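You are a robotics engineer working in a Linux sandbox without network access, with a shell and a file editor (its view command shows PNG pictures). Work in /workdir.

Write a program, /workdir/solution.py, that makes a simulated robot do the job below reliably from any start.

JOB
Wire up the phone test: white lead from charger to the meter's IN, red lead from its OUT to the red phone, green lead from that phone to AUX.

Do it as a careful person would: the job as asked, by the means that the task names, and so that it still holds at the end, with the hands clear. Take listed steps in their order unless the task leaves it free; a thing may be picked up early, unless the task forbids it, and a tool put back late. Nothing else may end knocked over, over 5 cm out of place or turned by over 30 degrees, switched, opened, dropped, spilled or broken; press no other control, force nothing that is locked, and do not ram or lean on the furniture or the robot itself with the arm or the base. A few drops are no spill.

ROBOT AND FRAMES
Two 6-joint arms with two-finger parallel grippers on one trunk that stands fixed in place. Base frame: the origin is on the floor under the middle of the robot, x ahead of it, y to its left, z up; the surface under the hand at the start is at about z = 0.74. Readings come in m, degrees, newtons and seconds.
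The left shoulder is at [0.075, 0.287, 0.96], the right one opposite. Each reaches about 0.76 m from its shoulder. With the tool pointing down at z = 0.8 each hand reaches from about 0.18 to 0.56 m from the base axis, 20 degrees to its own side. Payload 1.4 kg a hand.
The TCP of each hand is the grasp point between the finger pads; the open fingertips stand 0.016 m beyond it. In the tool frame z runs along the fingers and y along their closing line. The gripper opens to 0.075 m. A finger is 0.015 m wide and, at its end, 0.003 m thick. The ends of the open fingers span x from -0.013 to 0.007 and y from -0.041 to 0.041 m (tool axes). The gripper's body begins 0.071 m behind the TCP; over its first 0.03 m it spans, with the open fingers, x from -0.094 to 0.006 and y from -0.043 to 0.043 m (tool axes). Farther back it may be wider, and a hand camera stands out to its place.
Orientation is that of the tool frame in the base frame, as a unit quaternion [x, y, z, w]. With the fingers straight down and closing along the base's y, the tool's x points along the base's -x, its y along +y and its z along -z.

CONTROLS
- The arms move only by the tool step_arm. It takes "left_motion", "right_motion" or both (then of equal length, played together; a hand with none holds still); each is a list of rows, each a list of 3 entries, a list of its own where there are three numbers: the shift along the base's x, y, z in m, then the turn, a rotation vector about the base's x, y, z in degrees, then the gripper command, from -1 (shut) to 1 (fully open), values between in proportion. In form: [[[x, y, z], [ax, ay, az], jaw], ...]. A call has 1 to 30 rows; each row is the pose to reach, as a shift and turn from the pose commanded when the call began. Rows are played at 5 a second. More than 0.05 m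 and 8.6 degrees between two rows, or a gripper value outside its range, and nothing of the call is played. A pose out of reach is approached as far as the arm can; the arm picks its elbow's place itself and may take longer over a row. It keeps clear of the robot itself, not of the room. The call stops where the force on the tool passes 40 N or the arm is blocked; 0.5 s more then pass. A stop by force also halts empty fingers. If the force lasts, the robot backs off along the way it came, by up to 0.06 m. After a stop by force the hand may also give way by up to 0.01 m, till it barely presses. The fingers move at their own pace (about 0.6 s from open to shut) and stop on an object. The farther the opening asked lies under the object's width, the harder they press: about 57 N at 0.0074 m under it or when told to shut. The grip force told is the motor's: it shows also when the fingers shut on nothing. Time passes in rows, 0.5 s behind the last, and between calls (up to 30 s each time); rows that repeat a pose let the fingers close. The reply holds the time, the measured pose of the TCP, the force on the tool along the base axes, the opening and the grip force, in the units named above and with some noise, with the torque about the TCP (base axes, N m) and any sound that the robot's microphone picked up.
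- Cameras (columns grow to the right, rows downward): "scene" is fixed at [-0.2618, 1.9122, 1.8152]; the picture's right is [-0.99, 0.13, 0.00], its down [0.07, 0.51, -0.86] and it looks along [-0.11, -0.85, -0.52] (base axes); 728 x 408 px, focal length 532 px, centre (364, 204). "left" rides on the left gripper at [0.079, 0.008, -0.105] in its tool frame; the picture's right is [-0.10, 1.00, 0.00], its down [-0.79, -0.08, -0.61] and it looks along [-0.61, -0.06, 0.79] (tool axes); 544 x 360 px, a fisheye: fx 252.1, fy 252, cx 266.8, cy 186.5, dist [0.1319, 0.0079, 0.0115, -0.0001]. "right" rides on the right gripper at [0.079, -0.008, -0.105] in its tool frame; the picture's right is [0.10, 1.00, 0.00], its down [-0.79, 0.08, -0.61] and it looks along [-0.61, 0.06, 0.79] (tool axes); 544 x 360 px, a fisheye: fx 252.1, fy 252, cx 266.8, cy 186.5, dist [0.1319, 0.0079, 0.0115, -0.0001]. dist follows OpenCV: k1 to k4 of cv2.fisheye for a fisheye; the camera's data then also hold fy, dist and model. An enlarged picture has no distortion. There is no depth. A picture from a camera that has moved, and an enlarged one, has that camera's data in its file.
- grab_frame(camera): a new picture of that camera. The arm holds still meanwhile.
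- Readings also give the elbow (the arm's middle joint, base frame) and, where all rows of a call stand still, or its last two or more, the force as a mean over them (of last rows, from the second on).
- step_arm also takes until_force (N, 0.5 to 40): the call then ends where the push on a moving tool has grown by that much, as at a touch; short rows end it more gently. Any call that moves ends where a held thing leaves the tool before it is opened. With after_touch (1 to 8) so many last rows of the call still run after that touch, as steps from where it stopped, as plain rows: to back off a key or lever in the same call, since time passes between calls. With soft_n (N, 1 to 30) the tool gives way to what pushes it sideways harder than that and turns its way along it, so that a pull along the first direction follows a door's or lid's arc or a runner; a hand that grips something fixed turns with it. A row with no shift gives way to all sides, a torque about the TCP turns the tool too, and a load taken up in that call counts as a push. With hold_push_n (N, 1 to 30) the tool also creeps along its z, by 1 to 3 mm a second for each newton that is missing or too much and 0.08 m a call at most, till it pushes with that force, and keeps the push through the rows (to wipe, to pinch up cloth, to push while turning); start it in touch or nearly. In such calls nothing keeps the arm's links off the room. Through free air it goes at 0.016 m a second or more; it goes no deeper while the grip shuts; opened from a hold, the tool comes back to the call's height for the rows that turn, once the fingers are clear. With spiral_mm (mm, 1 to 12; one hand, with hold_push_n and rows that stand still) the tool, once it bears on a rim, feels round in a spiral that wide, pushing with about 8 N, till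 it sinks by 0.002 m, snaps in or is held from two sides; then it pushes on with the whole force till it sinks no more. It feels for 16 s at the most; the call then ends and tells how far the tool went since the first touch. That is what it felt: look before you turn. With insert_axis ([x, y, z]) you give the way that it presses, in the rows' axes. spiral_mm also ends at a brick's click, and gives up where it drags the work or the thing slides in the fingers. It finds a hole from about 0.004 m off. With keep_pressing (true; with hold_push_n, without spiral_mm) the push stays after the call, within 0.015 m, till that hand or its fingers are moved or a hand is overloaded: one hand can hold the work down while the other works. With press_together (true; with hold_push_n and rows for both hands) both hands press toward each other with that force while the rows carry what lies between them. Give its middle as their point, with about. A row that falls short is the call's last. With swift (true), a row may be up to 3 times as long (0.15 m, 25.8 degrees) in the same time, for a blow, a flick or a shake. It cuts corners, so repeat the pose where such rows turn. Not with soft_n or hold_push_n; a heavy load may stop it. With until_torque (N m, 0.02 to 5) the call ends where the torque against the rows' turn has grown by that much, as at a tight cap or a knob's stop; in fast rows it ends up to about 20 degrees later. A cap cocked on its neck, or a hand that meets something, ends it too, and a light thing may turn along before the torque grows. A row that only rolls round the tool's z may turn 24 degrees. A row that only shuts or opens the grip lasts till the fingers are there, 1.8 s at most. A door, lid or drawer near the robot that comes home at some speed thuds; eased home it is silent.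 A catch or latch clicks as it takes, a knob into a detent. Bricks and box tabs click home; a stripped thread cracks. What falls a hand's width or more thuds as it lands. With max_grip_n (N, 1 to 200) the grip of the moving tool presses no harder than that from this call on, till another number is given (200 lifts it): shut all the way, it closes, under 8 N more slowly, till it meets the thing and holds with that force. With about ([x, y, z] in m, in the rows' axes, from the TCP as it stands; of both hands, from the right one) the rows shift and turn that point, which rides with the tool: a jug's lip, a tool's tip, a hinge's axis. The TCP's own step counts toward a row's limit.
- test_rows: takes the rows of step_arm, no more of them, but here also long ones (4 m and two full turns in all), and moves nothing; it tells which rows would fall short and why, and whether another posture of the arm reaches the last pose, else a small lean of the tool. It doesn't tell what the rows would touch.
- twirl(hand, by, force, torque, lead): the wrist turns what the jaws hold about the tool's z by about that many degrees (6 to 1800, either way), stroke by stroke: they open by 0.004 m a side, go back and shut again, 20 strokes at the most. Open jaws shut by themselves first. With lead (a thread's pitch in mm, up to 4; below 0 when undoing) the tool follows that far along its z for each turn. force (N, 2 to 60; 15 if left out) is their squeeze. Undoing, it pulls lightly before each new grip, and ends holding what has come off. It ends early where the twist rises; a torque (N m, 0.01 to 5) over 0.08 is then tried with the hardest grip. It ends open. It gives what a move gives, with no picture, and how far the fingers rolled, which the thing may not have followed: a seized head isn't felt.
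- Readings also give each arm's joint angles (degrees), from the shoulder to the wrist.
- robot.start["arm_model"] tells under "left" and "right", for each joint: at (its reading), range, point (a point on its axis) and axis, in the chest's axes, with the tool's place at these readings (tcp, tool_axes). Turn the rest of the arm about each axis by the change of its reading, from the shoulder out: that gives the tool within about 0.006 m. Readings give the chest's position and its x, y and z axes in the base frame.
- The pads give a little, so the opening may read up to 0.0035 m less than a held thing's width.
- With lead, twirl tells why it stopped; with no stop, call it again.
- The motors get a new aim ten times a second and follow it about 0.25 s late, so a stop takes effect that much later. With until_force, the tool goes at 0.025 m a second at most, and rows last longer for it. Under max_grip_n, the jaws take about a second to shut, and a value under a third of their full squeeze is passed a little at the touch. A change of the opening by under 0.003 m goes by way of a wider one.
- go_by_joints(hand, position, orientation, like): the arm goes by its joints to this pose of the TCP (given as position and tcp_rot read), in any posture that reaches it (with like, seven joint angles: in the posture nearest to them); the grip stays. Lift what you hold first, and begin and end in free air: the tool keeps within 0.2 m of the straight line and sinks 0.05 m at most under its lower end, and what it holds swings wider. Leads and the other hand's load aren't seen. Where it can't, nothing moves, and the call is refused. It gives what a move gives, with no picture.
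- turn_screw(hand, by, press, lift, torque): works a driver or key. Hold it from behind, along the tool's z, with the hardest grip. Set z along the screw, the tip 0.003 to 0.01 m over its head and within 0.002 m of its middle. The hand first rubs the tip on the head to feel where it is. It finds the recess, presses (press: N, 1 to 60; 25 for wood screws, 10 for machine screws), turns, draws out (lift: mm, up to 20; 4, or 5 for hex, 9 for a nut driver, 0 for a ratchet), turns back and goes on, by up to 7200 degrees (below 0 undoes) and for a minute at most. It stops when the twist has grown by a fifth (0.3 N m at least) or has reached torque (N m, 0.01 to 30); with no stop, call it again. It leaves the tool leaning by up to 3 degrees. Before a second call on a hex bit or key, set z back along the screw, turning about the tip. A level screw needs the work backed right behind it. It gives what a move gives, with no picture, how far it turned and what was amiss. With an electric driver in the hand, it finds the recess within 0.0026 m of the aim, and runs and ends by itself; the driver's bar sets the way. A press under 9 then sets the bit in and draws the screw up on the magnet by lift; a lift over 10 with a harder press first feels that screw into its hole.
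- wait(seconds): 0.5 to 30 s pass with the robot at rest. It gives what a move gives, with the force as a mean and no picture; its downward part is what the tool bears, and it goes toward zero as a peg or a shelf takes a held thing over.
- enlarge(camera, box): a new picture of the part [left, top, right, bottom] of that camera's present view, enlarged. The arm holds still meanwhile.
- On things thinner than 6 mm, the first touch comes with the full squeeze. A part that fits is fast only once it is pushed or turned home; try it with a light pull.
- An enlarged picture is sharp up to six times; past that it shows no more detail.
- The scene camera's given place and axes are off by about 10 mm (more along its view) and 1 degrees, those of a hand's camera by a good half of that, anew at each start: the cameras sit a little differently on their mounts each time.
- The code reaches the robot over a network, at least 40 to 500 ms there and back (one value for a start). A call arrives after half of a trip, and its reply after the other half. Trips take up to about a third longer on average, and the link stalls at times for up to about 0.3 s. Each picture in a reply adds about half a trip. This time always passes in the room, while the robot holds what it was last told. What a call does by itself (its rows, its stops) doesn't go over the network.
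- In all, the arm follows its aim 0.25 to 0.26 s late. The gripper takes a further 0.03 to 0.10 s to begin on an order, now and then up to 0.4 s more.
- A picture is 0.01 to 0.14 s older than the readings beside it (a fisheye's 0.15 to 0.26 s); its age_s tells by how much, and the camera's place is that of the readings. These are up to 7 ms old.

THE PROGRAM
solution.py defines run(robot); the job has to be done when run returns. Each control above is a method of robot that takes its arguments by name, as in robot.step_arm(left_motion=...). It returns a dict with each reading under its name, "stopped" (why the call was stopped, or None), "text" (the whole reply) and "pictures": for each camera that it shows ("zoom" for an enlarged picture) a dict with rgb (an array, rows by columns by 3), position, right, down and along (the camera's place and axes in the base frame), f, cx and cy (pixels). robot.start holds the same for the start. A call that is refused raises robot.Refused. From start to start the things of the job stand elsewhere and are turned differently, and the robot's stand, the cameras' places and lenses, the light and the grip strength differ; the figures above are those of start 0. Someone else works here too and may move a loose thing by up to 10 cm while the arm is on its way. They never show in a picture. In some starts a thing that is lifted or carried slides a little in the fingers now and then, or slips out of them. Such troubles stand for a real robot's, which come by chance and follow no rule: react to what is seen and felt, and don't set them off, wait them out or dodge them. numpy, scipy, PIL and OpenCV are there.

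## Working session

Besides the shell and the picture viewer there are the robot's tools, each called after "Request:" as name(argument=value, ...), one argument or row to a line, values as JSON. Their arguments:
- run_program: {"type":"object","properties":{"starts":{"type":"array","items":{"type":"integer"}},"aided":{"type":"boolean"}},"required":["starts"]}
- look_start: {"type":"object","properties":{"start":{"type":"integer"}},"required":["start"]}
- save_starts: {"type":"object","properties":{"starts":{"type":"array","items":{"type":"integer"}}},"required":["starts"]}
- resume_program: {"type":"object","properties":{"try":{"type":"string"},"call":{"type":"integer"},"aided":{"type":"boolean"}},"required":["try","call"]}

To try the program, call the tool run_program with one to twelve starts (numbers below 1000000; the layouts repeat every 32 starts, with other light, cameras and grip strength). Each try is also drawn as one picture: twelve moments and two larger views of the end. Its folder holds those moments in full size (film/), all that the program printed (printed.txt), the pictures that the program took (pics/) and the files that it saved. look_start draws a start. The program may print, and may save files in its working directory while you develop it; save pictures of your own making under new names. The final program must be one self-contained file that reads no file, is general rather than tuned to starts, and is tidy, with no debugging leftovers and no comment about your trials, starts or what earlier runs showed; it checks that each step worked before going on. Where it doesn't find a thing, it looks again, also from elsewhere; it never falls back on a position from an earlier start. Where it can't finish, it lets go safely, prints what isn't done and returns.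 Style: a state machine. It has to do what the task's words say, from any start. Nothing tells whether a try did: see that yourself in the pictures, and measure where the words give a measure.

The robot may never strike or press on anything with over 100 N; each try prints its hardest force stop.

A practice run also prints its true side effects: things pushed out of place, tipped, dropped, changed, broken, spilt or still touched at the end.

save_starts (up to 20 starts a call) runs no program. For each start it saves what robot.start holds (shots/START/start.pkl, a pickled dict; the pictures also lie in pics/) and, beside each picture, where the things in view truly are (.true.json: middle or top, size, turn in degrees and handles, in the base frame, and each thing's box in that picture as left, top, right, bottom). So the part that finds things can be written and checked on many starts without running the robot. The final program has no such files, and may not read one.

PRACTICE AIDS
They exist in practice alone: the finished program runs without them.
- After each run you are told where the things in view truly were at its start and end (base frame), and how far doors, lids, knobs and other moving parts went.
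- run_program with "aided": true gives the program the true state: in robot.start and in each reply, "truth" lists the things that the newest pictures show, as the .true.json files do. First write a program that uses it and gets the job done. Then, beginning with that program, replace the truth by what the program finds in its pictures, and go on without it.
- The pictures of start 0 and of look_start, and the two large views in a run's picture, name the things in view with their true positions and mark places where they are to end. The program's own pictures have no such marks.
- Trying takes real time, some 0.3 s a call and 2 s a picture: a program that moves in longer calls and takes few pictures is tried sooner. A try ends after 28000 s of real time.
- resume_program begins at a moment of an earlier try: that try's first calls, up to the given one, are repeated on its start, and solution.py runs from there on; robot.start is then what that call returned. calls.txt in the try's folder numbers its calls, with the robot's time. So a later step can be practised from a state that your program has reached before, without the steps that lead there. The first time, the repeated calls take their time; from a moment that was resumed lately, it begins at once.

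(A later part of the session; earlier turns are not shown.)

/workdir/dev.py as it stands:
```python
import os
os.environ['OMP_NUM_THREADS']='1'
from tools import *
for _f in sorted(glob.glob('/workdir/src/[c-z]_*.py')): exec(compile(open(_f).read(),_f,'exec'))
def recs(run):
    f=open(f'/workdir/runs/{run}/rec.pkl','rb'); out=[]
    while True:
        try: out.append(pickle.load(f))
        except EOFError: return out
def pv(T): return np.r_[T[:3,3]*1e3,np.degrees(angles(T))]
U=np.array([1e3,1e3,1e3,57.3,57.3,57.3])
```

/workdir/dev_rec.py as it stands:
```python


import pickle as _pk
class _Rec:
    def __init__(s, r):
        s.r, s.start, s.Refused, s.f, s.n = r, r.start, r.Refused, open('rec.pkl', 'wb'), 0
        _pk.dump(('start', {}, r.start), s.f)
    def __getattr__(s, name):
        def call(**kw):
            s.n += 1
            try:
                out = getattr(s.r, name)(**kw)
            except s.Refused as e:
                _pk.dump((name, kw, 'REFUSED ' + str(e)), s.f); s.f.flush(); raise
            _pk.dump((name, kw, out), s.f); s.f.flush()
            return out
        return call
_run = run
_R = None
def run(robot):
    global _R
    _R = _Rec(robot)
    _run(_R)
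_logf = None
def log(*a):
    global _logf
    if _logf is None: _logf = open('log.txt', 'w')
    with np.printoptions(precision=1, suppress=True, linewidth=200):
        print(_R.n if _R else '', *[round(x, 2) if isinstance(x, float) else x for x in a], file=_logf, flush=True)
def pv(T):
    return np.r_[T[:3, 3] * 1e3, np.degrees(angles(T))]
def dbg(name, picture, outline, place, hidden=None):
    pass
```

```bash
cd /workdir && ls && wc -l src/*.py x_ins.py dev_rec.py dev.py replay.py && cat src/a_geom.py src/b_fit.py
```

```text
ba0.py
ba1.pkl
ba1.py
ba2.pkl
ba2.py
ba3.pkl
ba3.py
ba4.pkl
ba4.py
ba5.pkl
ba5.py
ba6.pkl
ba6.py
ba7.pkl
ba7.py
build.sh
cal_fit.py
dev.py
dev_rec.py
gen_models.py
hys.py
hys2.py
kin.py
lib0.py
m1.py
mont.py
pics
pk.py
q.py
replay.py
runs
sc.py
scales.pkl
scales_set.py
shots
solution.py
src
start0
survey.pkl
t_mask.py
t_survey.py
tools.py
view
x_cal.py
x_hys.py
x_ins.py
x_probe.py
x_q.py
x_side.py
  104 src/a_geom.py
  180 src/b_fit.py
   56 src/c_print.py
   98 src/d_things.py
  154 src/e_hand.py
  158 src/f_see.py
  122 x_ins.py
   33 dev_rec.py
   11 dev.py
   41 replay.py
  957 total
import cv2
import numpy as np
from scipy.optimize import least_squares
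from scipy.spatial.transform import Rotation

MM = 1e-3
DEG = np.pi / 180


# ---------------------------------------------------------------- rigid poses

def pose(position=(0, 0, 0), rotation=None):
    """A 4 x 4 pose from a position and a rotation matrix."""
    out = np.eye(4)
    out[:3, 3] = position
    if rotation is not None:
        out[:3, :3] = rotation
    return out


def shift(x=0.0, y=0.0, z=0.0):
    return pose((x, y, z))


def turn(yaw=0.0, pitch=0.0, roll=0.0):
    """A turn in radians; a positive pitch dips the x axis."""
    return pose(rotation=Rotation.from_euler("ZYX", [yaw, pitch, roll]).as_matrix())


def from_vector(vector):
    return pose(vector[:3], Rotation.from_rotvec(vector[3:]).as_matrix())


def to_vector(place):
    return np.r_[place[:3, 3], Rotation.from_matrix(place[:3, :3]).as_rotvec()]


def inverse(place):
    return pose(-place[:3, :3].T @ place[:3, 3], place[:3, :3].T)


def carry(place, points):
    return np.asarray(points, float) @ place[:3, :3].T + place[:3, 3]


def angles(place):
    """Yaw, pitch and roll of a pose."""
    return Rotation.from_matrix(place[:3, :3]).as_euler("ZYX")


def unit(vectors):
    return vectors / np.maximum(np.linalg.norm(vectors, axis=-1, keepdims=True), 1e-12)


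def spread(length, angle):
    """One value for each of the three shifts, another for each of the three turns."""
    return np.repeat([length, angle], 3)


def wrap(angle):
    return (angle + np.pi) % (2 * np.pi) - np.pi


# ---------------------------------------------------------------- pictures

class Picture:
    """One picture, its lens, and the camera's pose in the base frame."""

    def __init__(self, data, place=None, balance=(1.0, 1.0, 1.0)):
        self.rgb = (np.asarray(data["rgb"]) * np.asarray(balance)).astype(np.float32)
        self.height, self.width = self.rgb.shape[:2]
        self.focal = np.array([data["f"], data.get("fy", data["f"])])
        self.centre = np.array([data["cx"], data["cy"]]) - 0.5
        self.dist = data["dist"] if data.get("model") == "fisheye" else None
        axes = np.array([data["right"], data["down"], data["along"]]).T
        self.told = pose(data["position"], Rotation.from_matrix(axes).as_matrix())
        self.place = self.told if place is None else place

    def pixels(self, points):
        """Pixels of points given in the camera's frame."""
        points = np.asarray(points, float)
        if self.dist is None:
            return points[..., :2] / np.maximum(points[..., 2:], 1e-3) * self.focal + self.centre
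        radius = np.maximum(np.linalg.norm(points[..., :2], axis=-1, keepdims=True), 1e-9)
        angle = np.arctan2(radius, points[..., 2:])
        bent = angle * np.polyval([*self.dist[::-1], 1], angle ** 2)
        return points[..., :2] * bent / radius * self.focal + self.centre

    def rays(self, pixels):
        """Unit rays, in the camera's frame, through pixels of an enlarged picture."""
        flat = (np.asarray(pixels, float) - self.centre) / self.focal
        return unit(np.concatenate([flat, np.ones_like(flat[..., :1])], axis=-1))

    def holds(self, pixels, margin=2):
        return np.all((pixels > margin) & (pixels < [self.width - 1 - margin, self.height - 1 - margin]), axis=-1)


def sample(image, pixels):
    """Interpolated values at a two-dimensional array of pixels."""
    return cv2.remap(image, pixels.astype(np.float32), None, cv2.INTER_LINEAR, borderMode=cv2.BORDER_REPLICATE)


def blur(image, sigma):
    return cv2.GaussianBlur(image, (0, 0), sigma)


# ---------------------------------------------------------------- fitting outlines to pictures

BRIGHT = (0.5, 0.4, 0.1)


class Edges:
    """Points on a thing's edges, their tangents, and the colour that lies to the left of each tangent."""

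    def __init__(self, points, tangents, colours, weights=1.0):
        self.points = np.asarray(points, float)
        self.tangents = np.asarray(tangents, float)
        self.colours = np.broadcast_to(np.asarray(colours, float), self.points.shape)
        self.weights = np.broadcast_to(np.asarray(weights, float), len(self.points))

    @staticmethod
    def along(corners, step, colour=BRIGHT, weight=1.0, closed=True):
        corners = np.asarray(corners, float)
        ends = np.roll(corners, -1, axis=0) if closed else corners[1:]
        points, tangents = [], []
        for start, end in zip(corners, ends):
            count = max(1, int(round(np.linalg.norm(end - start) / step)))
            points += [start + (end - start) * (k + 0.5) / count for k in range(count)]
            tangents += [unit(end - start)] * count
        return Edges(points, tangents, colour, weight)

    @staticmethod
    def join(parts):
        return Edges(*(np.concatenate([getattr(part, name) for part in parts])
                       for name in ("points", "tangents", "colours", "weights")))

    def only(self, keep):
        return Edges(self.points[keep], self.tangents[keep], self.colours[keep], self.weights[keep])

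    def drawn(self, picture, place):
        """Pixels and picture normals of the edge points for a pose in the camera's frame."""
        pixels = picture.pixels(carry(place, self.points))
        ahead = unit(picture.pixels(carry(place, self.points + self.tangents * 0.1 * MM)) - pixels)
        return pixels, np.stack([ahead[:, 1], -ahead[:, 0]], axis=1)


def find_edges(image, pixels, normals, colours, reach):
    """Offset along each normal to the best step of the expected colour, and that step's height."""
    steps = np.arange(-np.ceil(reach) - 2, np.ceil(reach) + 3)
    profile = sample(image, pixels[:, None] + steps[:, None] * normals[:, None])
    slope = (profile[:, 2:] - profile[:, :-2]) / 2
    height = np.where(colours.any(axis=1)[:, None], np.einsum("nsc,nc->ns", slope, colours),
                      np.linalg.norm(slope, axis=2) / 1.7)
    before, middle, after = height[:, :-2], height[:, 1:-1], height[:, 2:]
    peaks = np.where((middle >= before) & (middle > after), np.maximum(middle, 0), 0)
    best = np.argmax(np.sqrt(peaks) * np.exp(-0.5 * (steps[2:-2] / reach) ** 2), axis=1)
    rows = np.arange(len(best))
    bend = np.minimum((before - 2 * middle + after)[rows, best], -1e-6)
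    fraction = np.clip(0.5 * (before - after)[rows, best] / bend, -0.5, 0.5)
    return steps[2:-2][best] + fraction, peaks[rows, best]


class Fit:
    """A fitted pose, the share of the visible edge points that agree with it, and their number."""

    def __init__(self, place, share=0.0, count=0):
        self.place, self.share, self.count = place, share, count


def fit_pose(picture, outline, guess, spread, reaches, hidden=None, prior=None):
    """Draw an outline onto the picture's edges; spread is the prior's width along and about the thing's axes."""
    place, fit = guess, Fit(guess)
    prior = guess if prior is None else prior
    probes = [from_vector(step) for step in np.eye(6) * 1e-5]
    for reach in reaches:
        edges = outline(place)
        pixels, normals = edges.drawn(picture, place)
        seen = picture.holds(pixels, reach)
        if hidden is not None:
            seen &= ~hidden(carry(place, edges.points))
        if seen.sum() < 8:
            return Fit(place)
        edges, pixels, normals = edges.only(seen), pixels[seen], normals[seen]
        image = blur(picture.rgb, float(np.clip(reach / 6, 0.6, 1.5)))
        offsets, heights = find_edges(image, pixels, normals, edges.colours, reach)
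        found = pixels + offsets[:, None] * normals
        trust = np.clip((heights - 1.0) / 3.0, 0, 1)
        for width in (1.0, 0.7, 0.5, 0.5):
            now = picture.pixels(carry(place, edges.points))
            misses = np.sum((found - now) * normals, axis=1)
            slopes = np.stack([np.sum((picture.pixels(carry(place @ probe, edges.points)) - now) * normals, axis=1)
                               for probe in probes], axis=1) / 1e-5
            weights = edges.weights * trust / (1 + (misses / (width * reach / 2)) ** 2) ** 2 / max(reach / 2, 1) ** 2
            stiffness = 1 / np.asarray(spread) ** 2
            matrix = slopes.T @ (slopes * weights[:, None]) + np.diag(stiffness)
            pull = slopes.T @ (misses * weights) + stiffness * to_vector(inverse(place) @ prior)
            place = place @ from_vector(np.linalg.solve(matrix, pull))
        agree = (np.abs(misses) < max(1.0, reach / 2)) & (trust > 0.3)
        fit = Fit(place, float(np.average(agree, weights=edges.weights)), int(agree.sum()))
    return fit


def slide_outline(picture, outline, guesses, radius, hidden=None):
    """Slide each guess's outline over the picture; gives the best pose and its score from 0 to 1."""
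    smooth, fields = blur(picture.rgb, 0.8), {}
    best, best_score = guesses[0], 0.0
    for guess in guesses:
        edges = outline(guess)
        pixels, normals = edges.drawn(picture, guess)
        seen = picture.holds(pixels, -radius / 2) & edges.colours.any(axis=1)
        if hidden is not None:
            seen &= ~hidden(carry(guess, edges.points))
        if seen.sum() < max(8, 0.2 * len(seen)):
            continue
        cells = np.round(pixels[seen]).astype(int)
        low, high = cells.min(axis=0), cells.max(axis=0) + 1
        scores, pad = 0, 2 * radius
        for colour in np.unique(edges.colours[seen], axis=0):
            if tuple(colour) not in fields:
                image = smooth @ colour.astype(np.float32)
                slope = np.dstack([cv2.Sobel(image, -1, 1, 0), cv2.Sobel(image, -1, 0, 1)]) / 8
                slope /= np.linalg.norm(slope, axis=2, keepdims=True) + 2.5
                fields[tuple(colour)] = np.pad(slope, ((pad, pad), (pad, pad), (0, 0)))
            own = np.all(edges.colours[seen] == colour, axis=1)
            stamp = np.zeros((*(high - low)[::-1], 2), np.float32)
            np.add.at(stamp, tuple((cells[own] - low).T[::-1]), (normals * edges.weights[:, None])[seen][own])
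            window = fields[tuple(colour)][low[1] + radius:high[1] + 3 * radius, low[0] + radius:high[0] + 3 * radius]
            scores = scores + cv2.matchTemplate(window, stamp, cv2.TM_CCORR)
        _, score, _, cell = cv2.minMaxLoc(scores)
        score /= edges.weights[seen].sum() if hidden is not None else edges.weights.sum()
        if score > best_score:
            middle = pixels[seen].mean(axis=0)
            before, after = picture.rays([middle, middle + cell - radius])
            best, best_score = from_vector(np.r_[0, 0, 0, np.cross(before, after)]) @ guess, score
    return best, best_score


def hull_order(corners, place):
    """The corners of a convex body that make its outline, in order, and their places in a unit picture."""
    seen = carry(place, corners)
    flat = seen[:, :2] / np.maximum(seen[:, 2:], 1e-3)
    order = cv2.convexHull((flat * 1000).astype(np.float32), clockwise=True, returnPoints=False)[:, 0]
    return order, flat[order]


def silhouette(corners, place, step, colour, weight=1.0):
    """Evenly spaced edge points on the outline of a convex body; step is an angle as seen by the camera."""
    order, flat = hull_order(corners, place)
    lengths = np.linalg.norm(np.roll(flat, -1, axis=0) - flat, axis=1)
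    ends = np.cumsum(lengths)
    at = np.arange(step / 2, ends[-1], step)
    side = np.searchsorted(ends, at)
    start, run = corners[order][side], (np.roll(corners[order], -1, axis=0) - corners[order])[side]
    return Edges(start + run * (1 - (ends[side] - at) / lengths[side])[:, None], unit(run), colour, weight)


def covers(corners, place, points, margin=0.0):
    """Which points of the camera's frame lie on the picture of a convex body, widened by an angle."""
    _, flat = hull_order(corners, place)
    run = unit(np.roll(flat, -1, axis=0) - flat)
    offsets = (points[:, :2] / np.maximum(points[:, 2:], 1e-3))[:, None] - flat
    return np.all(offsets[..., 0] * run[:, 1] - offsets[..., 1] * run[:, 0] > -margin, axis=1)


def block(low, high, radius=0.0):
    """Corners of a box with rounded edges, from measures in millimetres."""
    low, high = np.asarray(low, float), np.asarray(high, float)
    if radius:
        ball = unit(np.array([(a, b, c) for a in (0, 1, 2) for b in (0, 1, 2) for c in (0, 1, 2) if max(a, b, c) == 2], float))
    else:
        ball = np.zeros((1, 3))
    signs = [np.array((a, b, c)) for a in (-1, 1) for b in (-1, 1) for c in (-1, 1)]
    return np.concatenate([np.where(sign > 0, high, low) + sign * radius * (ball - 1) for sign in signs]) * MM


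def lathe(*rings):
    """Corners of a round body along x, from (x, radius) pairs in millimetres."""
    around = np.arange(24) * np.pi / 12
    return np.array([(x, r * np.cos(a), r * np.sin(a)) for x, r in rings for a in around]) * MM


def wedge(*sections):
    """Corners of a flat body along x, from (x, width, height) triples in millimetres."""
    return np.array([(x, a * w, b * h) for x, w, h in sections for a in (-0.5, 0.5) for b in (-0.5, 0.5)]) * MM
```

```bash
cd /workdir && cat src/d_things.py src/e_hand.py
```

```text
TABLE_Z = 0.74
SOCKET_Z = TABLE_Z + 40 * MM
RED, GREEN, WHITE = (1.0, -0.5, -0.5), (-0.5, 1.0, -0.5), (0.1, 0.3, 0.6)
YELLOW, DARK, STEEL, ANY = (0.6, 0.3, -0.9), (-0.4, -0.4, -0.2), (0.0, 0.6, 0.4), (0.0, 0.0, 0.0)


def stroke(corners, colour=BRIGHT, closed=True):
    """Edge points along corners given in millimetres."""
    return Edges.along(np.asarray(corners, float) * MM, 0.9 * MM, colour, closed=closed)


def letters(text):
    shapes = [np.array([pair.split(",") for pair in shape.split()], float) / 10 for shape in text.split("/")]
    return [stroke(np.insert(shape, 0, 0, axis=1)) for shape in shapes]


def slot(y, width, height, colour=BRIGHT, turning=1):
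    """The border of a rectangle on a face; the colour lies outside it, or inside with turning -1."""
    return stroke([(0, y + a * width / 2, b * height / 2) for a, b in ((1, 1), (-1, 1), (-1, -1), (1, -1))][::turning], colour)


def oval(y, z, across, up, colour=BRIGHT, turning=1):
    around = np.linspace(0, 2 * np.pi * turning, 24 if across < 10 else 60, endpoint=False)
    return stroke(np.c_[0 * around, y + across * np.cos(around), z + up * np.sin(around)], colour)


class Look:
    """A bolted-down device: x runs into its face, y to the left, z up, from its first socket."""

    def __init__(self, scale, low, high, colour, marks):
        self.low, self.high = np.array(low) * MM * scale, np.array(high) * MM * scale
        self.corners = block(low, high, 2.0) * scale
        self.colour, self.marks = colour, Edges.join(marks)
        self.marks.points *= scale
        self.scale = scale

    def fine(self, place):
        return self.marks

    def coarse(self, place):
        if self.colour is None:
            return self.marks
        return Edges.join([self.marks, silhouette(self.corners, place, 0.003, self.colour)])


LOOKS = {
    "charger": Look(1.045, (0, -35.3, -36), (95, 35.3, 34), WHITE, letters(CHARGER_PRINT) + [slot(0, 12.8, 5.5)]),
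    "meter": Look(1.048, (0, -73, -36), (82, 21, 34), YELLOW,
                  letters(METER_PRINT) + [slot(0, 9.2, 3.4), slot(-51.9, 12.8, 5.4)]),
    "phone": Look(1.034, (0, -44, -36), (150, 37, 8), None, [
        slot(0, 9.1, 3.4), slot(0, 10.7, 5.0, STEEL, -1), oval(-28, 0, 2.1, 2.1), oval(-28, 0, 2.9, 2.9, STEEL, -1),
        stroke([(0.3, 24, -3.6), (0.3, -32, -3.6)], RED, False), stroke([(2.7, -31, 4.4), (2.7, 23, 4.4)], RED, False),
        stroke([(10, 30.9, 4.4), (87, 30.9, 4.4)], RED, False), stroke([(87, -38.6, 4.4), (10, -38.6, 4.4)], RED, False),
        stroke([(58.3, 12.4, 5), (36.6, 10.9, 5), (39.3, -27.8, 5), (61, -26.3, 5)]),
        stroke([(30.3, -32, -38.3), (30.3, 20, -38.3)], BRIGHT, False)]),
    "speaker": Look(1.079, (0, -92, -36), (66, 23, 43), DARK, letters(SPEAKER_PRINT) + [
        oval(0, 0, 2.05, 2.05), oval(0, 0, 2.9, 2.9, turning=-1), oval(-56.2, 2.6, 26.7, 28.8),
        oval(-56.2, 2.6, 28.6, 30.7, turning=-1), stroke([(0, -57, -35.9), (0, 19, -35.9)], BRIGHT, False)]),
}


class Shape:
    """A plug: x runs along it to its tip, from the middle of its body's front."""

    def __init__(self, name, size, body, metal, sleeve):
        self.name, self.body, self.metal, self.sleeve = name, body, metal, sleeve
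        self.length, self.width, self.height = np.array(size) * MM
        self.reach = metal[:, 0].max()
        self.cord = lathe((sleeve[:, 0].min() / MM, 2), (sleeve[:, 0].min() / MM - 30, 2))

    def outline(self, place, colour):
        parts = []
        for corners, shade, weight, nearer in ((self.body, colour, 1.0, (self.sleeve, self.cord)),
                                               (self.sleeve, colour, 0.5, (self.body, self.cord))):
            edges = silhouette(corners, place, 0.003, shade, weight)
            points = carry(place, edges.points)
            parts.append(edges.only(~np.any([covers(other, place, points, 0.003) for other in nearer], axis=0)))
        return Edges.join(parts)


WIDE = Shape("wide plug", (28, 16, 9), block((-28, -8, -4.5), (0, 8, 4.5), 2.0),
             wedge((0, 12, 4.6), (7.1, 12, 4.6), (9.1, 10.7, 1.5)), lathe((-28, 3.35), (-37, 2.55)))
SMALL = Shape("small plug", (25.7, 12.4, 7.9), block((-25.7, -6.2, -3.95), (0, 6.2, 3.95), 2.0),
              wedge((0, 8.3, 2.4), (4.6, 8.3, 2.4), (6.5, 7, 1)), lathe((-25.7, 3.35), (-35.9, 2.45)))
JACK = Shape("jack plug", (26, 9, 9), lathe((0, 4.2), (-0.3, 4.5), (-25.7, 4.5), (-26, 4.2)),
             lathe((0, 1.75), (11.8, 1.75), (13.3, 1.1), (14, 0.2)), lathe((-26, 3.4), (-35.3, 2.6)))


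def finger(side, opening, sections):
    """Corners of a piece of a finger, from (z, front x, back x, thickness) in the tool's frame."""
    return np.array([(x, side * (opening / MM / 2 + y), z) for z, front, back, thickness in sections
                     for x, y in ((front, 0), (back - 0.5, 0), (back, thickness), ((front + back) / 2, thickness))]) * MM


FINGER_TIP = ((16, -3.9, 7, 2.7), (14, -5.6, 7, 3.2), (-9, -25.5, 6.5, 7.4))
FINGER_ROOT = ((-9, -25.5, 6.5, 7.4), (-40, -63, 6.5, 22), (-62, -90, 6.5, 28))


# ---------------------------------------------------------------- the hands

JOINTS = [0, 1, 3, 4, 5, 6]
JOINT_STIFFNESS = np.array([338.0, 250.0, 250.0, 13.0, 15.0, 13.0])
FULL_OPENING = 0.075
FINGERS_DOWN = pose(rotation=np.diag([-1.0, 1.0, -1.0]))
HEEL = np.array([7.0, 0.0, 16.0]) * MM


def stance(position, yaw=0.0, tilt=0.0):
    """A tool pose with the fingers tilted forward from straight down."""
    return pose(position) @ turn(yaw, -tilt) @ FINGERS_DOWN


def between(start, end, part):
    swing = Rotation.from_matrix(end[:3, :3] @ start[:3, :3].T).as_rotvec()
    return pose(start[:3, 3] + part * (end[:3, 3] - start[:3, 3]),
                Rotation.from_rotvec(part * swing).as_matrix() @ start[:3, :3])


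def difference(start, end):
    """Shift and rotation vector, in the base's axes, that lead from one pose to another."""
    return np.r_[end[:3, 3] - start[:3, 3], Rotation.from_matrix(end[:3, :3] @ start[:3, :3].T).as_rotvec()]


def moved(place, step):
    """A pose after a shift and a turn about its own origin, in the base's axes."""
    return pose(place[:3, 3] + step[:3], Rotation.from_rotvec(step[3:]).as_matrix() @ place[:3, :3])


class Arm:
    """The kinematics of one arm."""

    def __init__(self, start, side):
        model = start["arm_model"][side]
        chest = pose(start["chest position"], np.array(start["chest axes"]).T)
        self.at = np.radians(model["at"])[JOINTS]
        self.limits = np.radians(model["range"])[JOINTS]
        self.points = carry(chest, model["point"])[JOINTS]
        self.axes = unit(np.array(model["axis"])[JOINTS] @ chest[:3, :3].T)
        self.tool = chest @ pose(model["tcp"], Rotation.from_matrix(np.array(model["tool_axes"]).T).as_matrix())

    def forward(self, joints):
        """The tool's pose and the Jacobian."""
        chain, points, axes = np.eye(4), [], []
        for point, axis, angle in zip(self.points, self.axes, joints - self.at):
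            points.append(carry(chain, point))
            axes.append(chain[:3, :3] @ axis)
            chain = chain @ pose(point, Rotation.from_rotvec(axis * angle).as_matrix()) @ pose(-point)
        tool = chain @ self.tool
        return tool, np.c_[np.cross(axes, tool[:3, 3] - np.array(points)), axes].T

    def solve(self, goal, joints):
        """Joint angles for a pose, near the given ones; None if it is out of reach."""
        for _ in range(30):
            tool, jacobian = self.forward(joints)
            miss = difference(tool, goal)
            if np.abs(miss).max() < 1e-4:
                inside = (joints > self.limits[:, 0] + 2 * DEG) & (joints < self.limits[:, 1] - 2 * DEG)
                return joints if inside.all() else None
            step = np.linalg.solve(jacobian.T @ jacobian + 1e-4 * np.eye(6), jacobian.T @ miss)
            joints = joints + step / max(1.0, np.abs(step).max() / 0.4)
        return None


class Hand:
    """One arm with its gripper and camera. Poses are true ones: the readings with their known error taken out."""

    def __init__(self, robot, side):
        self.robot, self.side, self.arm = robot, side, Arm(robot.start, side)
        self.note(robot.start)
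        self.aim, self.opening = self.read, FULL_OPENING
        self.lens = Picture(robot.start["pictures"][side])
        self.told_mount = inverse(self.read) @ self.lens.told
        self.mount = self.told_mount
        self.error = np.eye(4)
        self.balance = np.ones(3)

    def note(self, reply):
        self.reply = reply
        self.read = pose(reply[self.side + "_position"], Rotation.from_quat(reply[self.side + "_tcp_rot"]).as_matrix())
        self.joints = np.radians(reply[self.side + "_joint angles"])[JOINTS]
        self.width = reply[self.side + "_width"]
        self.force = np.array(reply.get(self.side + "_mean force", reply[self.side + "_ft_force"]))

    @property
    def place(self):
        return self.read @ self.error

    def drive(self, aims, step=0.035, rest=2, opening=None, **options):
        """Lead the motors' aim through poses; False if a call was stopped."""
        self.opening = self.opening if opening is None else opening
        path = [self.aim]
        for aim in aims:
            start, change = path[-1], difference(path[-1], aim)
            count = int(max(np.linalg.norm(change[:3]) / step, np.linalg.norm(change[3:]) / (7 * DEG))) + 1
            path += [between(start, aim, (k + 1) / count) for k in range(count)]
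        path = path[1:] + path[-1:] * rest
        for first in range(0, len(path), 30):
            changes = [difference(self.aim, aim) for aim in path[first:first + 30]]
            rows = [[change[:3].tolist(), np.degrees(change[3:]).tolist(), 2 * self.opening / FULL_OPENING - 1]
                    for change in changes]
            self.note(self.robot.step_arm(**{self.side + "_motion": rows}, **options))
            if self.reply["stopped"] or "out of reach" in self.reply["text"]:
                self.aim = self.read
                return False
            self.aim = path[first + len(rows) - 1]
        return True

    def go(self, *goals, **options):
        """Move through poses by what the readings lack of them, which also takes up the joints' sag."""
        self.aim = self.read
        return self.drive([goal @ inverse(self.error) for goal in goals], **options)

    def nudge(self, step, **options):
        """Move the motors' aim on by a shift and a turn in the base's axes."""
        return self.drive([moved(self.aim, step)], **options)

    def spring(self, point, force):
        """The change of aim with which the soft joints press at a point with a force, and the tool does not turn."""
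        tool, jacobian = self.arm.forward(self.joints)
        wrench = np.r_[force, np.cross(point - self.place[:3, 3], force)]
        return difference(tool, self.arm.forward(self.joints + jacobian.T @ wrench / JOINT_STIFFNESS)[0])

    def anchor(self, seen, known):
        """Correct the readings so that a thing seen from the camera lies at its known pose."""
        self.error = inverse(self.read) @ known @ inverse(seen) @ inverse(self.mount)

    @property
    def camera(self):
        return self.place @ self.mount

    def grip(self, opening, **options):
        return self.drive([], opening=opening, **options)

    def look(self, point, radius):
        """An enlarged picture round a point of the base frame; radius is an angle."""
        middle = self.lens.pixels(carry(inverse(self.camera), point))
        half = np.clip(radius * self.lens.focal[0], 45, 170)
        middle = np.clip(middle, half, [self.lens.width - half, self.lens.height - half])
        reply = self.robot.enlarge(camera=self.side, box=[int(v) for v in (*(middle - half), *(middle + half))])
        picture = Picture(reply["pictures"]["zoom"], balance=self.balance)
        self.read = picture.told @ inverse(self.told_mount)
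        picture.place = self.camera
        return picture

    def hides(self, points, margin=0.006):
        """Which points of the camera's frame lie behind the fingers or the gripper's body."""
        tool = inverse(self.mount)
        pieces = [finger(side, self.width, part) for side in (-1, 1) for part in (FINGER_TIP, FINGER_ROOT)]
        pieces.append(block((-94, -48, -90), (6.5, 48, -60)))
        return np.any([covers(piece, tool, points, margin) for piece in pieces], axis=0)
```

```bash
cd /workdir && cat src/f_see.py x_ins.py dev_rec.py
```

```text
# ---------------------------------------------------------------- seeing

def find_mount(hand):
    """Place the camera on the hand from where it sees the tips of the open fingers."""
    tool, heels, rays = inverse(hand.told_mount), [], []
    for side in (-1, 1):
        tip = finger(side, FULL_OPENING, FINGER_TIP)

        def outline(place):
            edges = silhouette(tip, place, 0.002, DARK)
            return edges.only(edges.points[:, 2] > -8 * MM)

        heel = HEEL + (0, side * FULL_OPENING / 2, 0)
        picture = hand.look(carry(hand.place, heel - (0, 0, 6 * MM)), 0.2)
        guess, _ = slide_outline(picture, outline, [shift(0, 0, z) @ tool for z in (-8 * MM, 0, 8 * MM)], 170)
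        guess = pose(carry(guess, heel) - carry(tool, heel)) @ tool
        fit = fit_pose(picture, outline, guess, spread(5 * MM, 0.5 * DEG), (10, 6, 4, 3, 2))
        if fit.share < 0.6:
            return False
        heels.append(heel)
        rays.append(unit(carry(fit.place, heel)))

    def misses(step):
        return np.r_[(unit(carry(tool @ from_vector(step), heels)) - rays).ravel() / 0.0005, step / spread(6 * MM, 0.5 * DEG)]

    hand.mount = inverse(tool @ from_vector(least_squares(misses, np.zeros(6), x_scale=MM).x))
    return True


def find_device(hand, picture, look):
    """Search a wide picture for a device and fit it in a closer one; gives its pose in the camera's frame."""
    camera = inverse(picture.place)
    guesses = [camera @ pose((x, picture.place[1, 3] + y, SOCKET_Z)) @ turn(roll=roll)
               for x in np.arange(0.43, 0.63, 0.025) for y in np.arange(-0.18, 0.22, 0.065) for roll in (-3 * DEG, 3 * DEG)]
    guess, score = slide_outline(picture, look.coarse, guesses, 45)
    middle = carry(guess, (0, (look.low[1] + look.high[1]) / 2, 0))
    close = hand.look(carry(picture.place, middle), 0.07 / np.linalg.norm(middle))
    guesses = [pose(middle * farther) @ guess @ turn(yaw, 0, roll) for farther in (-0.05, -0.025, 0, 0.025, 0.05)
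               for yaw in (-5 * DEG, 0, 5 * DEG) for roll in (-3 * DEG, 0, 3 * DEG)]
    guess, _ = slide_outline(close, look.coarse, guesses, 40, hand.hides)
    guess = fit_pose(close, look.coarse, guess, spread(0.02, 5 * DEG), (8, 6, 4), hand.hides).place
    return fit_pose(close, look.fine, guess, spread(0.02, 5 * DEG), (5, 4, 3, 2, 2), hand.hides)


def upright(place, height):
    """A pose set level, at a given height."""
    return pose((*place[:2, 3], height)) @ turn(angles(place)[0])


def track_device(hand, look, place, radius, hidden):
    """Fit a device that is expected at a pose, and anchor the hand on it."""
    middle = carry(place, (0, (look.low[1] + look.high[1]) / 2.6, -8 * MM))
    picture = hand.look(middle, 0.062 / np.linalg.norm(middle - hand.camera[:3, 3]))
    guess = inverse(picture.place) @ place
    pixels = int(radius / np.linalg.norm(guess[:3, 3]) * picture.focal[0]) + 4
    guesses = [pose(guess[:3, 3] * farther) @ guess @ turn(roll=roll)
               for farther in (0, -0.025, 0.025) for roll in (0, -2 * DEG, 2 * DEG)]
    start, _ = slide_outline(picture, look.coarse, guesses, pixels, hidden)
    prior = pose(start[:3, 3], guess[:3, :3])
    fit = fit_pose(picture, look.fine, start, spread(4 * MM, 0.5 * DEG), (6, 4, 3, 2, 2), hidden, prior)
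    dbg("dev", picture, look.fine, fit.place, hidden)
    if fit.share < 0.8:
        log("  device", fit.share, fit.count, to_vector(inverse(guess) @ fit.place) * [1e3, 1e3, 1e3, 57.3, 57.3, 57.3])
    if fit.share > 0.6 and fit.count > 40:
        hand.anchor(fit.place, place)
        return True
    return False


def top_view(hand, picture, devices):
    """The bench as seen from straight above, a pixel a millimetre, as logarithms of its colour over the bench's own."""
    x, y = picture.place[:2, 3]
    xs, ys = np.arange(max(0.19, x - 0.02), min(0.6, x + 0.4), MM), np.arange(y - 0.24, y + 0.24, MM)
    grid = np.dstack([*np.meshgrid(xs, ys, indexing="ij"), np.full((len(xs), len(ys)), TABLE_Z + 5 * MM)])
    camera = inverse(picture.place)
    points = carry(camera, grid)
    pixels, few = picture.pixels(points), points[::2, ::2].reshape(-1, 3)
    covered = hand.hides(few)
    for name, place in devices.items():
        covered |= covers(LOOKS[name].corners, camera @ place, few, -0.005)
    covered = covered.reshape(points[::2, ::2].shape[:2]).repeat(2, axis=0).repeat(2, axis=1)
    clear = picture.holds(pixels) & ~covered[:len(xs), :len(ys)]
    colours = sample(picture.rgb, pixels)
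    usual = np.median(colours[clear], axis=0)
    colours[~clear] = usual
    bench = cv2.medianBlur(np.clip(colours * 110 / usual, 0, 255).astype(np.uint8), 71) * usual / 110
    return grid, np.log((colours + 8) / (bench + 8)).astype(np.float32), clear


def plug_stamp(shape, yaw):
    """Weights that sum a colour over a plug's body and cord, less that colour round about."""
    rows, columns = np.mgrid[-32:33, -32:33] * MM
    along = rows * np.cos(yaw) + columns * np.sin(yaw)
    across = np.abs(columns * np.cos(yaw) - rows * np.sin(yaw))
    end, side = shape.length / 2, shape.width / 2
    areas = ((0.85, (np.abs(along) < end - MM) & (across < side - 0.5 * MM)),
             (0.15, (along < -end) & (along > -end - 14 * MM) & (across < 2 * MM)),
             (-0.6, (np.abs(along) < end) & (across > side + MM) & (across < side + 4 * MM)),
             (-0.3, (along < -end - 3 * MM) & (along > -end - 14 * MM) & (across > 4.5 * MM) & (across < 8 * MM)),
             (-0.1, (along > end + 3 * MM) & (along < end + 17 * MM) & (across < 3 * MM)))
    return sum(weight * area / area.sum() for weight, area in areas).astype(np.float32)


def plug_guesses(grid, tints, shape, colour):
    """Poses on the bench that look like a plug of this shape and colour, the likeliest first."""
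    red, green, blue = np.moveaxis(tints, 2, 0)
    if colour == WHITE:
        field = np.clip(np.minimum((blue - 0.15) / 0.25, (blue - red + 0.05) / 0.1), 0, 1)
    else:
        field = np.clip(((red - green if colour == RED else green - red) - 0.15) / 0.3, 0, 1)
    yaws = np.arange(-180, 180, 10) * DEG
    scores = np.array([cv2.filter2D(field, -1, plug_stamp(shape, yaw), borderType=cv2.BORDER_CONSTANT) for yaw in yaws])
    best, guesses = scores.max(axis=0), []
    while len(guesses) < 4 and best.max() > 0.5:
        cell = np.unravel_index(best.argmax(), best.shape)
        yaw = yaws[scores[:, cell[0], cell[1]].argmax()]
        log("  guess", float(best.max()), grid[cell] * 1e3, yaw / DEG)
        guesses.append(pose((*grid[cell][:2], TABLE_Z + shape.height / 2)) @ turn(yaw) @ shift(shape.length / 2))
        best[np.linalg.norm(grid - grid[cell], axis=2) < 20 * MM] = 0
    return guesses


def fit_lying_plug(hand, picture, shape, colour, place, radius, yaws):
    """Fit a plug that is expected to lie flat within a radius of a pose."""
    def outline(place):
        return shape.outline(place, colour)

    guess, back = inverse(picture.place) @ place, shift(-shape.length / 2)
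    guesses = [pose(guess[:3, 3] * farther) @ guess @ back @ turn(yaw) @ inverse(back)
               for farther in (0, -0.05, 0.05) for yaw in yaws]
    pixels = int(radius / np.linalg.norm(guess[:3, 3]) * picture.focal[0])
    start, _ = slide_outline(picture, outline, guesses, pixels, hand.hides)
    scale = picture.focal[0] / np.linalg.norm(guess[:3, 3]) * MM
    reaches = np.maximum(np.array([1.2, 0.9, 0.6, 0.4, 0.3, 0.3]) * scale, 2)
    fit = fit_pose(picture, outline, start, [0.01] * 3 + [1 * DEG, 1 * DEG, 10 * DEG], reaches, hand.hides)
    dbg("plug", picture, outline, fit.place, hand.hides)
    return fit


def fit_held_plug(hand, shape, colour, held):
    """Fit the plug between the fingers; gives its pose in the hand."""
    def outline(place):
        return shape.outline(place, colour)

    def hidden(points):
        return hand.hides(points, 0.003)

    tool = inverse(hand.mount)
    picture = hand.look(carry(hand.place @ held, (-0.6 * shape.length, 0, 0)), 0.1)
    back = shift(-0.7 * shape.length)
    guesses = [tool @ held @ back @ turn(pitch=pitch * DEG) @ inverse(back) for pitch in (0, -4, 4, -8, 8, -14, 14)]
    start, _ = slide_outline(picture, outline, guesses, 30, hidden)
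    fit = fit_pose(picture, outline, start, [4 * MM, 2 * MM, 2 * MM, 1 * DEG, 5 * DEG, 1 * DEG], (10, 7, 5, 3, 3), hidden)
    dbg("held", picture, outline, fit.place, hidden)
    fit.place = hand.mount @ fit.place
    return fit


JOBS = [("left", WIDE, WHITE, "charger", 0), ("left", SMALL, WHITE, "meter", 0), ("left", WIDE, RED, "meter", -51.9),
        ("right", SMALL, RED, "phone", 0), ("right", JACK, GREEN, "phone", -28), ("right", JACK, GREEN, "speaker", 0)]
def grasp_pose(shape, tilt=30 * DEG):
    return pose((5 * MM - shape.length, 0, -shape.height / 2)) @ stance((0, 0, 0), 0, tilt) @ pose(-HEEL)
def park(hand):
    sign = 1 if hand.side == "left" else -1
    hand.go(pose((0, 0, max(0, 0.88 - hand.place[2, 3]))) @ hand.place, stance((0.30, sign * 0.38, 1.0), 0, 15 * DEG))
def run(robot):
    hands = {s: Hand(robot, s) for s in ("left", "right")}
    devices = {}
    park(hands["right"])
    for s, sign, names in (("left", 1, ("charger", "meter")), ("right", -1, ("meter", "phone", "speaker"))):
        hand = hands[s]
        hand.go(stance((0.31, sign * 0.15, 0.89)), rest=3)
        log(s, find_mount(hand))
        for name in names:
            y = dict(charger=0.25, meter=0.08, phone=-0.09, speaker=-0.27)[name]
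            hand.go(stance((0.35, y, 0.91), 0, 35 * DEG), rest=3)
            wide = hand.look((0.51, y, SOCKET_Z), 0.6)
            fit = find_device(hand, wide, LOOKS[name])
            devices.setdefault(name, upright(wide.place @ fit.place, SOCKET_Z))
            hand.anchor(fit.place, devices[name])
            log(s, name, fit.share, pv(devices[name]))
        park(hand)
    for s, shape, colour, name, dy in [JOBS[k] for k in (0, 1, 2, 3, 4, 5)]:
        hand, look = hands[s], LOOKS[name]
        socket = devices[name] @ shift(y=dy * MM * look.scale)
        plug = None
        for x, y in ((0.30, 0.04), (0.36, -0.04), (0.30, -0.1), (0.30, 0.12)):
            hand.go(stance((x, socket[1, 3] + y, 0.9)), rest=3, opening=FULL_OPENING)
            picture = hand.look(carry(hand.camera, (0, 0, 1)), 0.7)
            grid, tints, clear = top_view(hand, picture, devices)
            for guess in plug_guesses(grid, tints, shape, colour):
                close = hand.look(carry(guess, (-shape.length / 2, 0, 0)), 0.1)
                fit = fit_lying_plug(hand, close, shape, colour, guess, 6 * MM, np.radians([0, -8, 8, 180]))
                log(" plug", shape.name, fit.share, fit.count, pv(close.place @ fit.place))
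                if fit.share > 0.7 and abs((close.place @ fit.place)[2, 3] - 0.744) < 0.02:
                    plug = close.place @ fit.place
                    break
            if plug is not None:
                break
        if plug is None:
            continue
        for height in (30, 7, 0):
            flat = upright(plug, TABLE_Z + shape.height / 2)
            hand.error = inverse(hand.read) @ pose((0, 0, flat[2, 3] - plug[2, 3])) @ hand.place
            goal = flat @ grasp_pose(shape)
            if height:
                hand.go(*([shift(z=0.07) @ goal] if height == 30 else []), shift(z=height * MM) @ goal, opening=shape.width + 16 * MM, step=0.03 if height == 30 else 0.006, rest=3)
            else:
                free = hand.force[2]
                for k in range(14):
                    step = difference(hand.place, goal) * 0.5
                    step[2] = -max(0.7 * MM, -step[2] * 0.8)
                    hand.nudge(step)
                    if hand.force[2] > 5.5:
                        break
            close = hand.look(carry(flat, (-shape.length / 2, 0, 0)), 0.2)
            fit = fit_lying_plug(hand, close, shape, colour, flat, (12 if height == 30 else 4) * MM, np.radians([0, -4, 4]))
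            plug = close.place @ fit.place
        log("TABLE", shape.name, colour, k, free, hand.force, fit.share, pv(grasp_pose(shape) @ inverse(hand.place) @ plug))
        hand.grip(0.0, rest=4)
        held = inverse(grasp_pose(shape))
        hand.go(shift(z=0.015) @ hand.place, shift(-0.03, 0, 0.045) @ hand.place, step=0.01)
        def hidden(points):
            place = inverse(hand.mount) @ held
            return hand.hides(points) | np.any([covers(c, place, points, 0.005) for c in (shape.body, shape.metal, shape.sleeve, shape.cord)], axis=0)
        def tip():
            return inverse(socket) @ hand.place @ held @ shift(shape.reach)
        for gap in (45, 14):
            fit = fit_held_plug(hand, shape, colour, held)
            held = fit.place
            log(" held", fit.share, fit.count, pv(grasp_pose(shape) @ held), hand.width * 1e3)
            hand.go(socket @ shift(-shape.reach - gap * MM, 0, gap * 0.3 * MM) @ inverse(held), step=0.02)
            track_device(hand, look, devices[name], 15 * MM, hidden)
        axis = socket[:3, 0]
        def press(force):
            return hand.spring(carry(hand.place @ held, (shape.reach, 0, 0)), axis * force)
        for off in ((0, -14 if dy == 0 else 12, 0) if name == "phone" else (0, 0, -8), (0, 0, 0)):
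            target = socket @ pose(np.array(off) * MM)
            xs, force = [], 0
            for k in range(40):
                t = inverse(target) @ socket @ tip()
                x, side = t[0, 3], np.hypot(t[1, 3], t[2, 3])
                step = difference(hand.place, target @ shift(x - shape.reach) @ inverse(held)) * 0.6
                forward = np.clip(-x * 0.25, 0.8 * MM, 3 * MM) if side < 0.7 * MM + max(0, -x - 2 * MM) * 0.5 or (any(off) and side < 2 * MM) else 0
                if forward:
                    xs.append(x)
                stalled = len(xs) > 3 and xs[-1] - xs[-4] < 0.6 * MM and x > -5 * MM
                if stalled or x > 3 * MM:
                    break
                hand.nudge(step + np.r_[axis * forward, 0, 0, 0], rest=1)
                if x > -8 * MM:
                    track_device(hand, look, devices[name], 2 * MM, hidden)
                if not any(off):
                    log("  creep", pv(tip()), hand.force)
            if any(off):
                hand.nudge(press(3))
                fit = fit_held_plug(hand, shape, colour, held)
                held = fit.place
                track_device(hand, look, devices[name], 2 * MM, hidden)
                log("FACE", name, shape.name, colour, k, pv(tip()), hand.force, pv(grasp_pose(shape) @ held))
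                ray = unit(carry(inverse(socket), hand.camera[:3, 3]) - tip()[:3, 3])
                held = held @ pose(-ray * tip()[0, 3] / ray[0])
                hand.nudge(-press(3) - np.r_[axis * 0.007, 0, 0, 0])
                hand.go(socket @ shift(-shape.reach - 9 * MM) @ inverse(held), step=0.005)
                track_device(hand, look, devices[name], 4 * MM, hidden)
        base, x0 = hand.aim, tip()[0, 3]
        for force in (1, 2, 4, 6, 8, 11, 14, 18, 8, 0, -3, 0):
            lead = max(0, tip()[0, 3] - x0) + 1 * MM
            ok = hand.drive([moved(pose(axis * lead) @ base, press(force))], step=0.003, rest=2)
            track_device(hand, look, devices[name], 3 * MM, hidden)
            log(" push", force, pv(tip()), hand.force, [k + str(v) for k, v in hand.reply.items() if not k.startswith(("left", "right", "chest", "text", "pict", "t", "stop"))], hand.reply["stopped"])
            if not ok:
                break
        log(" held", pv(grasp_pose(shape) @ fit_held_plug(hand, shape, colour, held).place))
        hand.grip(shape.width + 8 * MM, rest=3)
        hand.go(pose(-hand.place[:3, 2] * 0.02 + (-0.01, 0, 0)) @ hand.place, step=0.008)
        dbg("end", hand.look(socket[:3, 3], 0.3), None, None) if True else 0
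        park(hand)


import pickle as _pk
class _Rec:
    def __init__(s, r):
        s.r, s.start, s.Refused, s.f, s.n = r, r.start, r.Refused, open('rec.pkl', 'wb'), 0
        _pk.dump(('start', {}, r.start), s.f)
    def __getattr__(s, name):
        def call(**kw):
            s.n += 1
            try:
                out = getattr(s.r, name)(**kw)
            except s.Refused as e:
                _pk.dump((name, kw, 'REFUSED ' + str(e)), s.f); s.f.flush(); raise
            _pk.dump((name, kw, out), s.f); s.f.flush()
            return out
        return call
_run = run
_R = None
def run(robot):
    global _R
    _R = _Rec(robot)
    _run(_R)
_logf = None
def log(*a):
    global _logf
    if _logf is None: _logf = open('log.txt', 'w')
    with np.printoptions(precision=1, suppress=True, linewidth=200):
        print(_R.n if _R else '', *[round(x, 2) if isinstance(x, float) else x for x in a], file=_logf, flush=True)
def pv(T):
    return np.r_[T[:3, 3] * 1e3, np.degrees(angles(T))]
def dbg(name, picture, outline, place, hidden=None):
    pass
```

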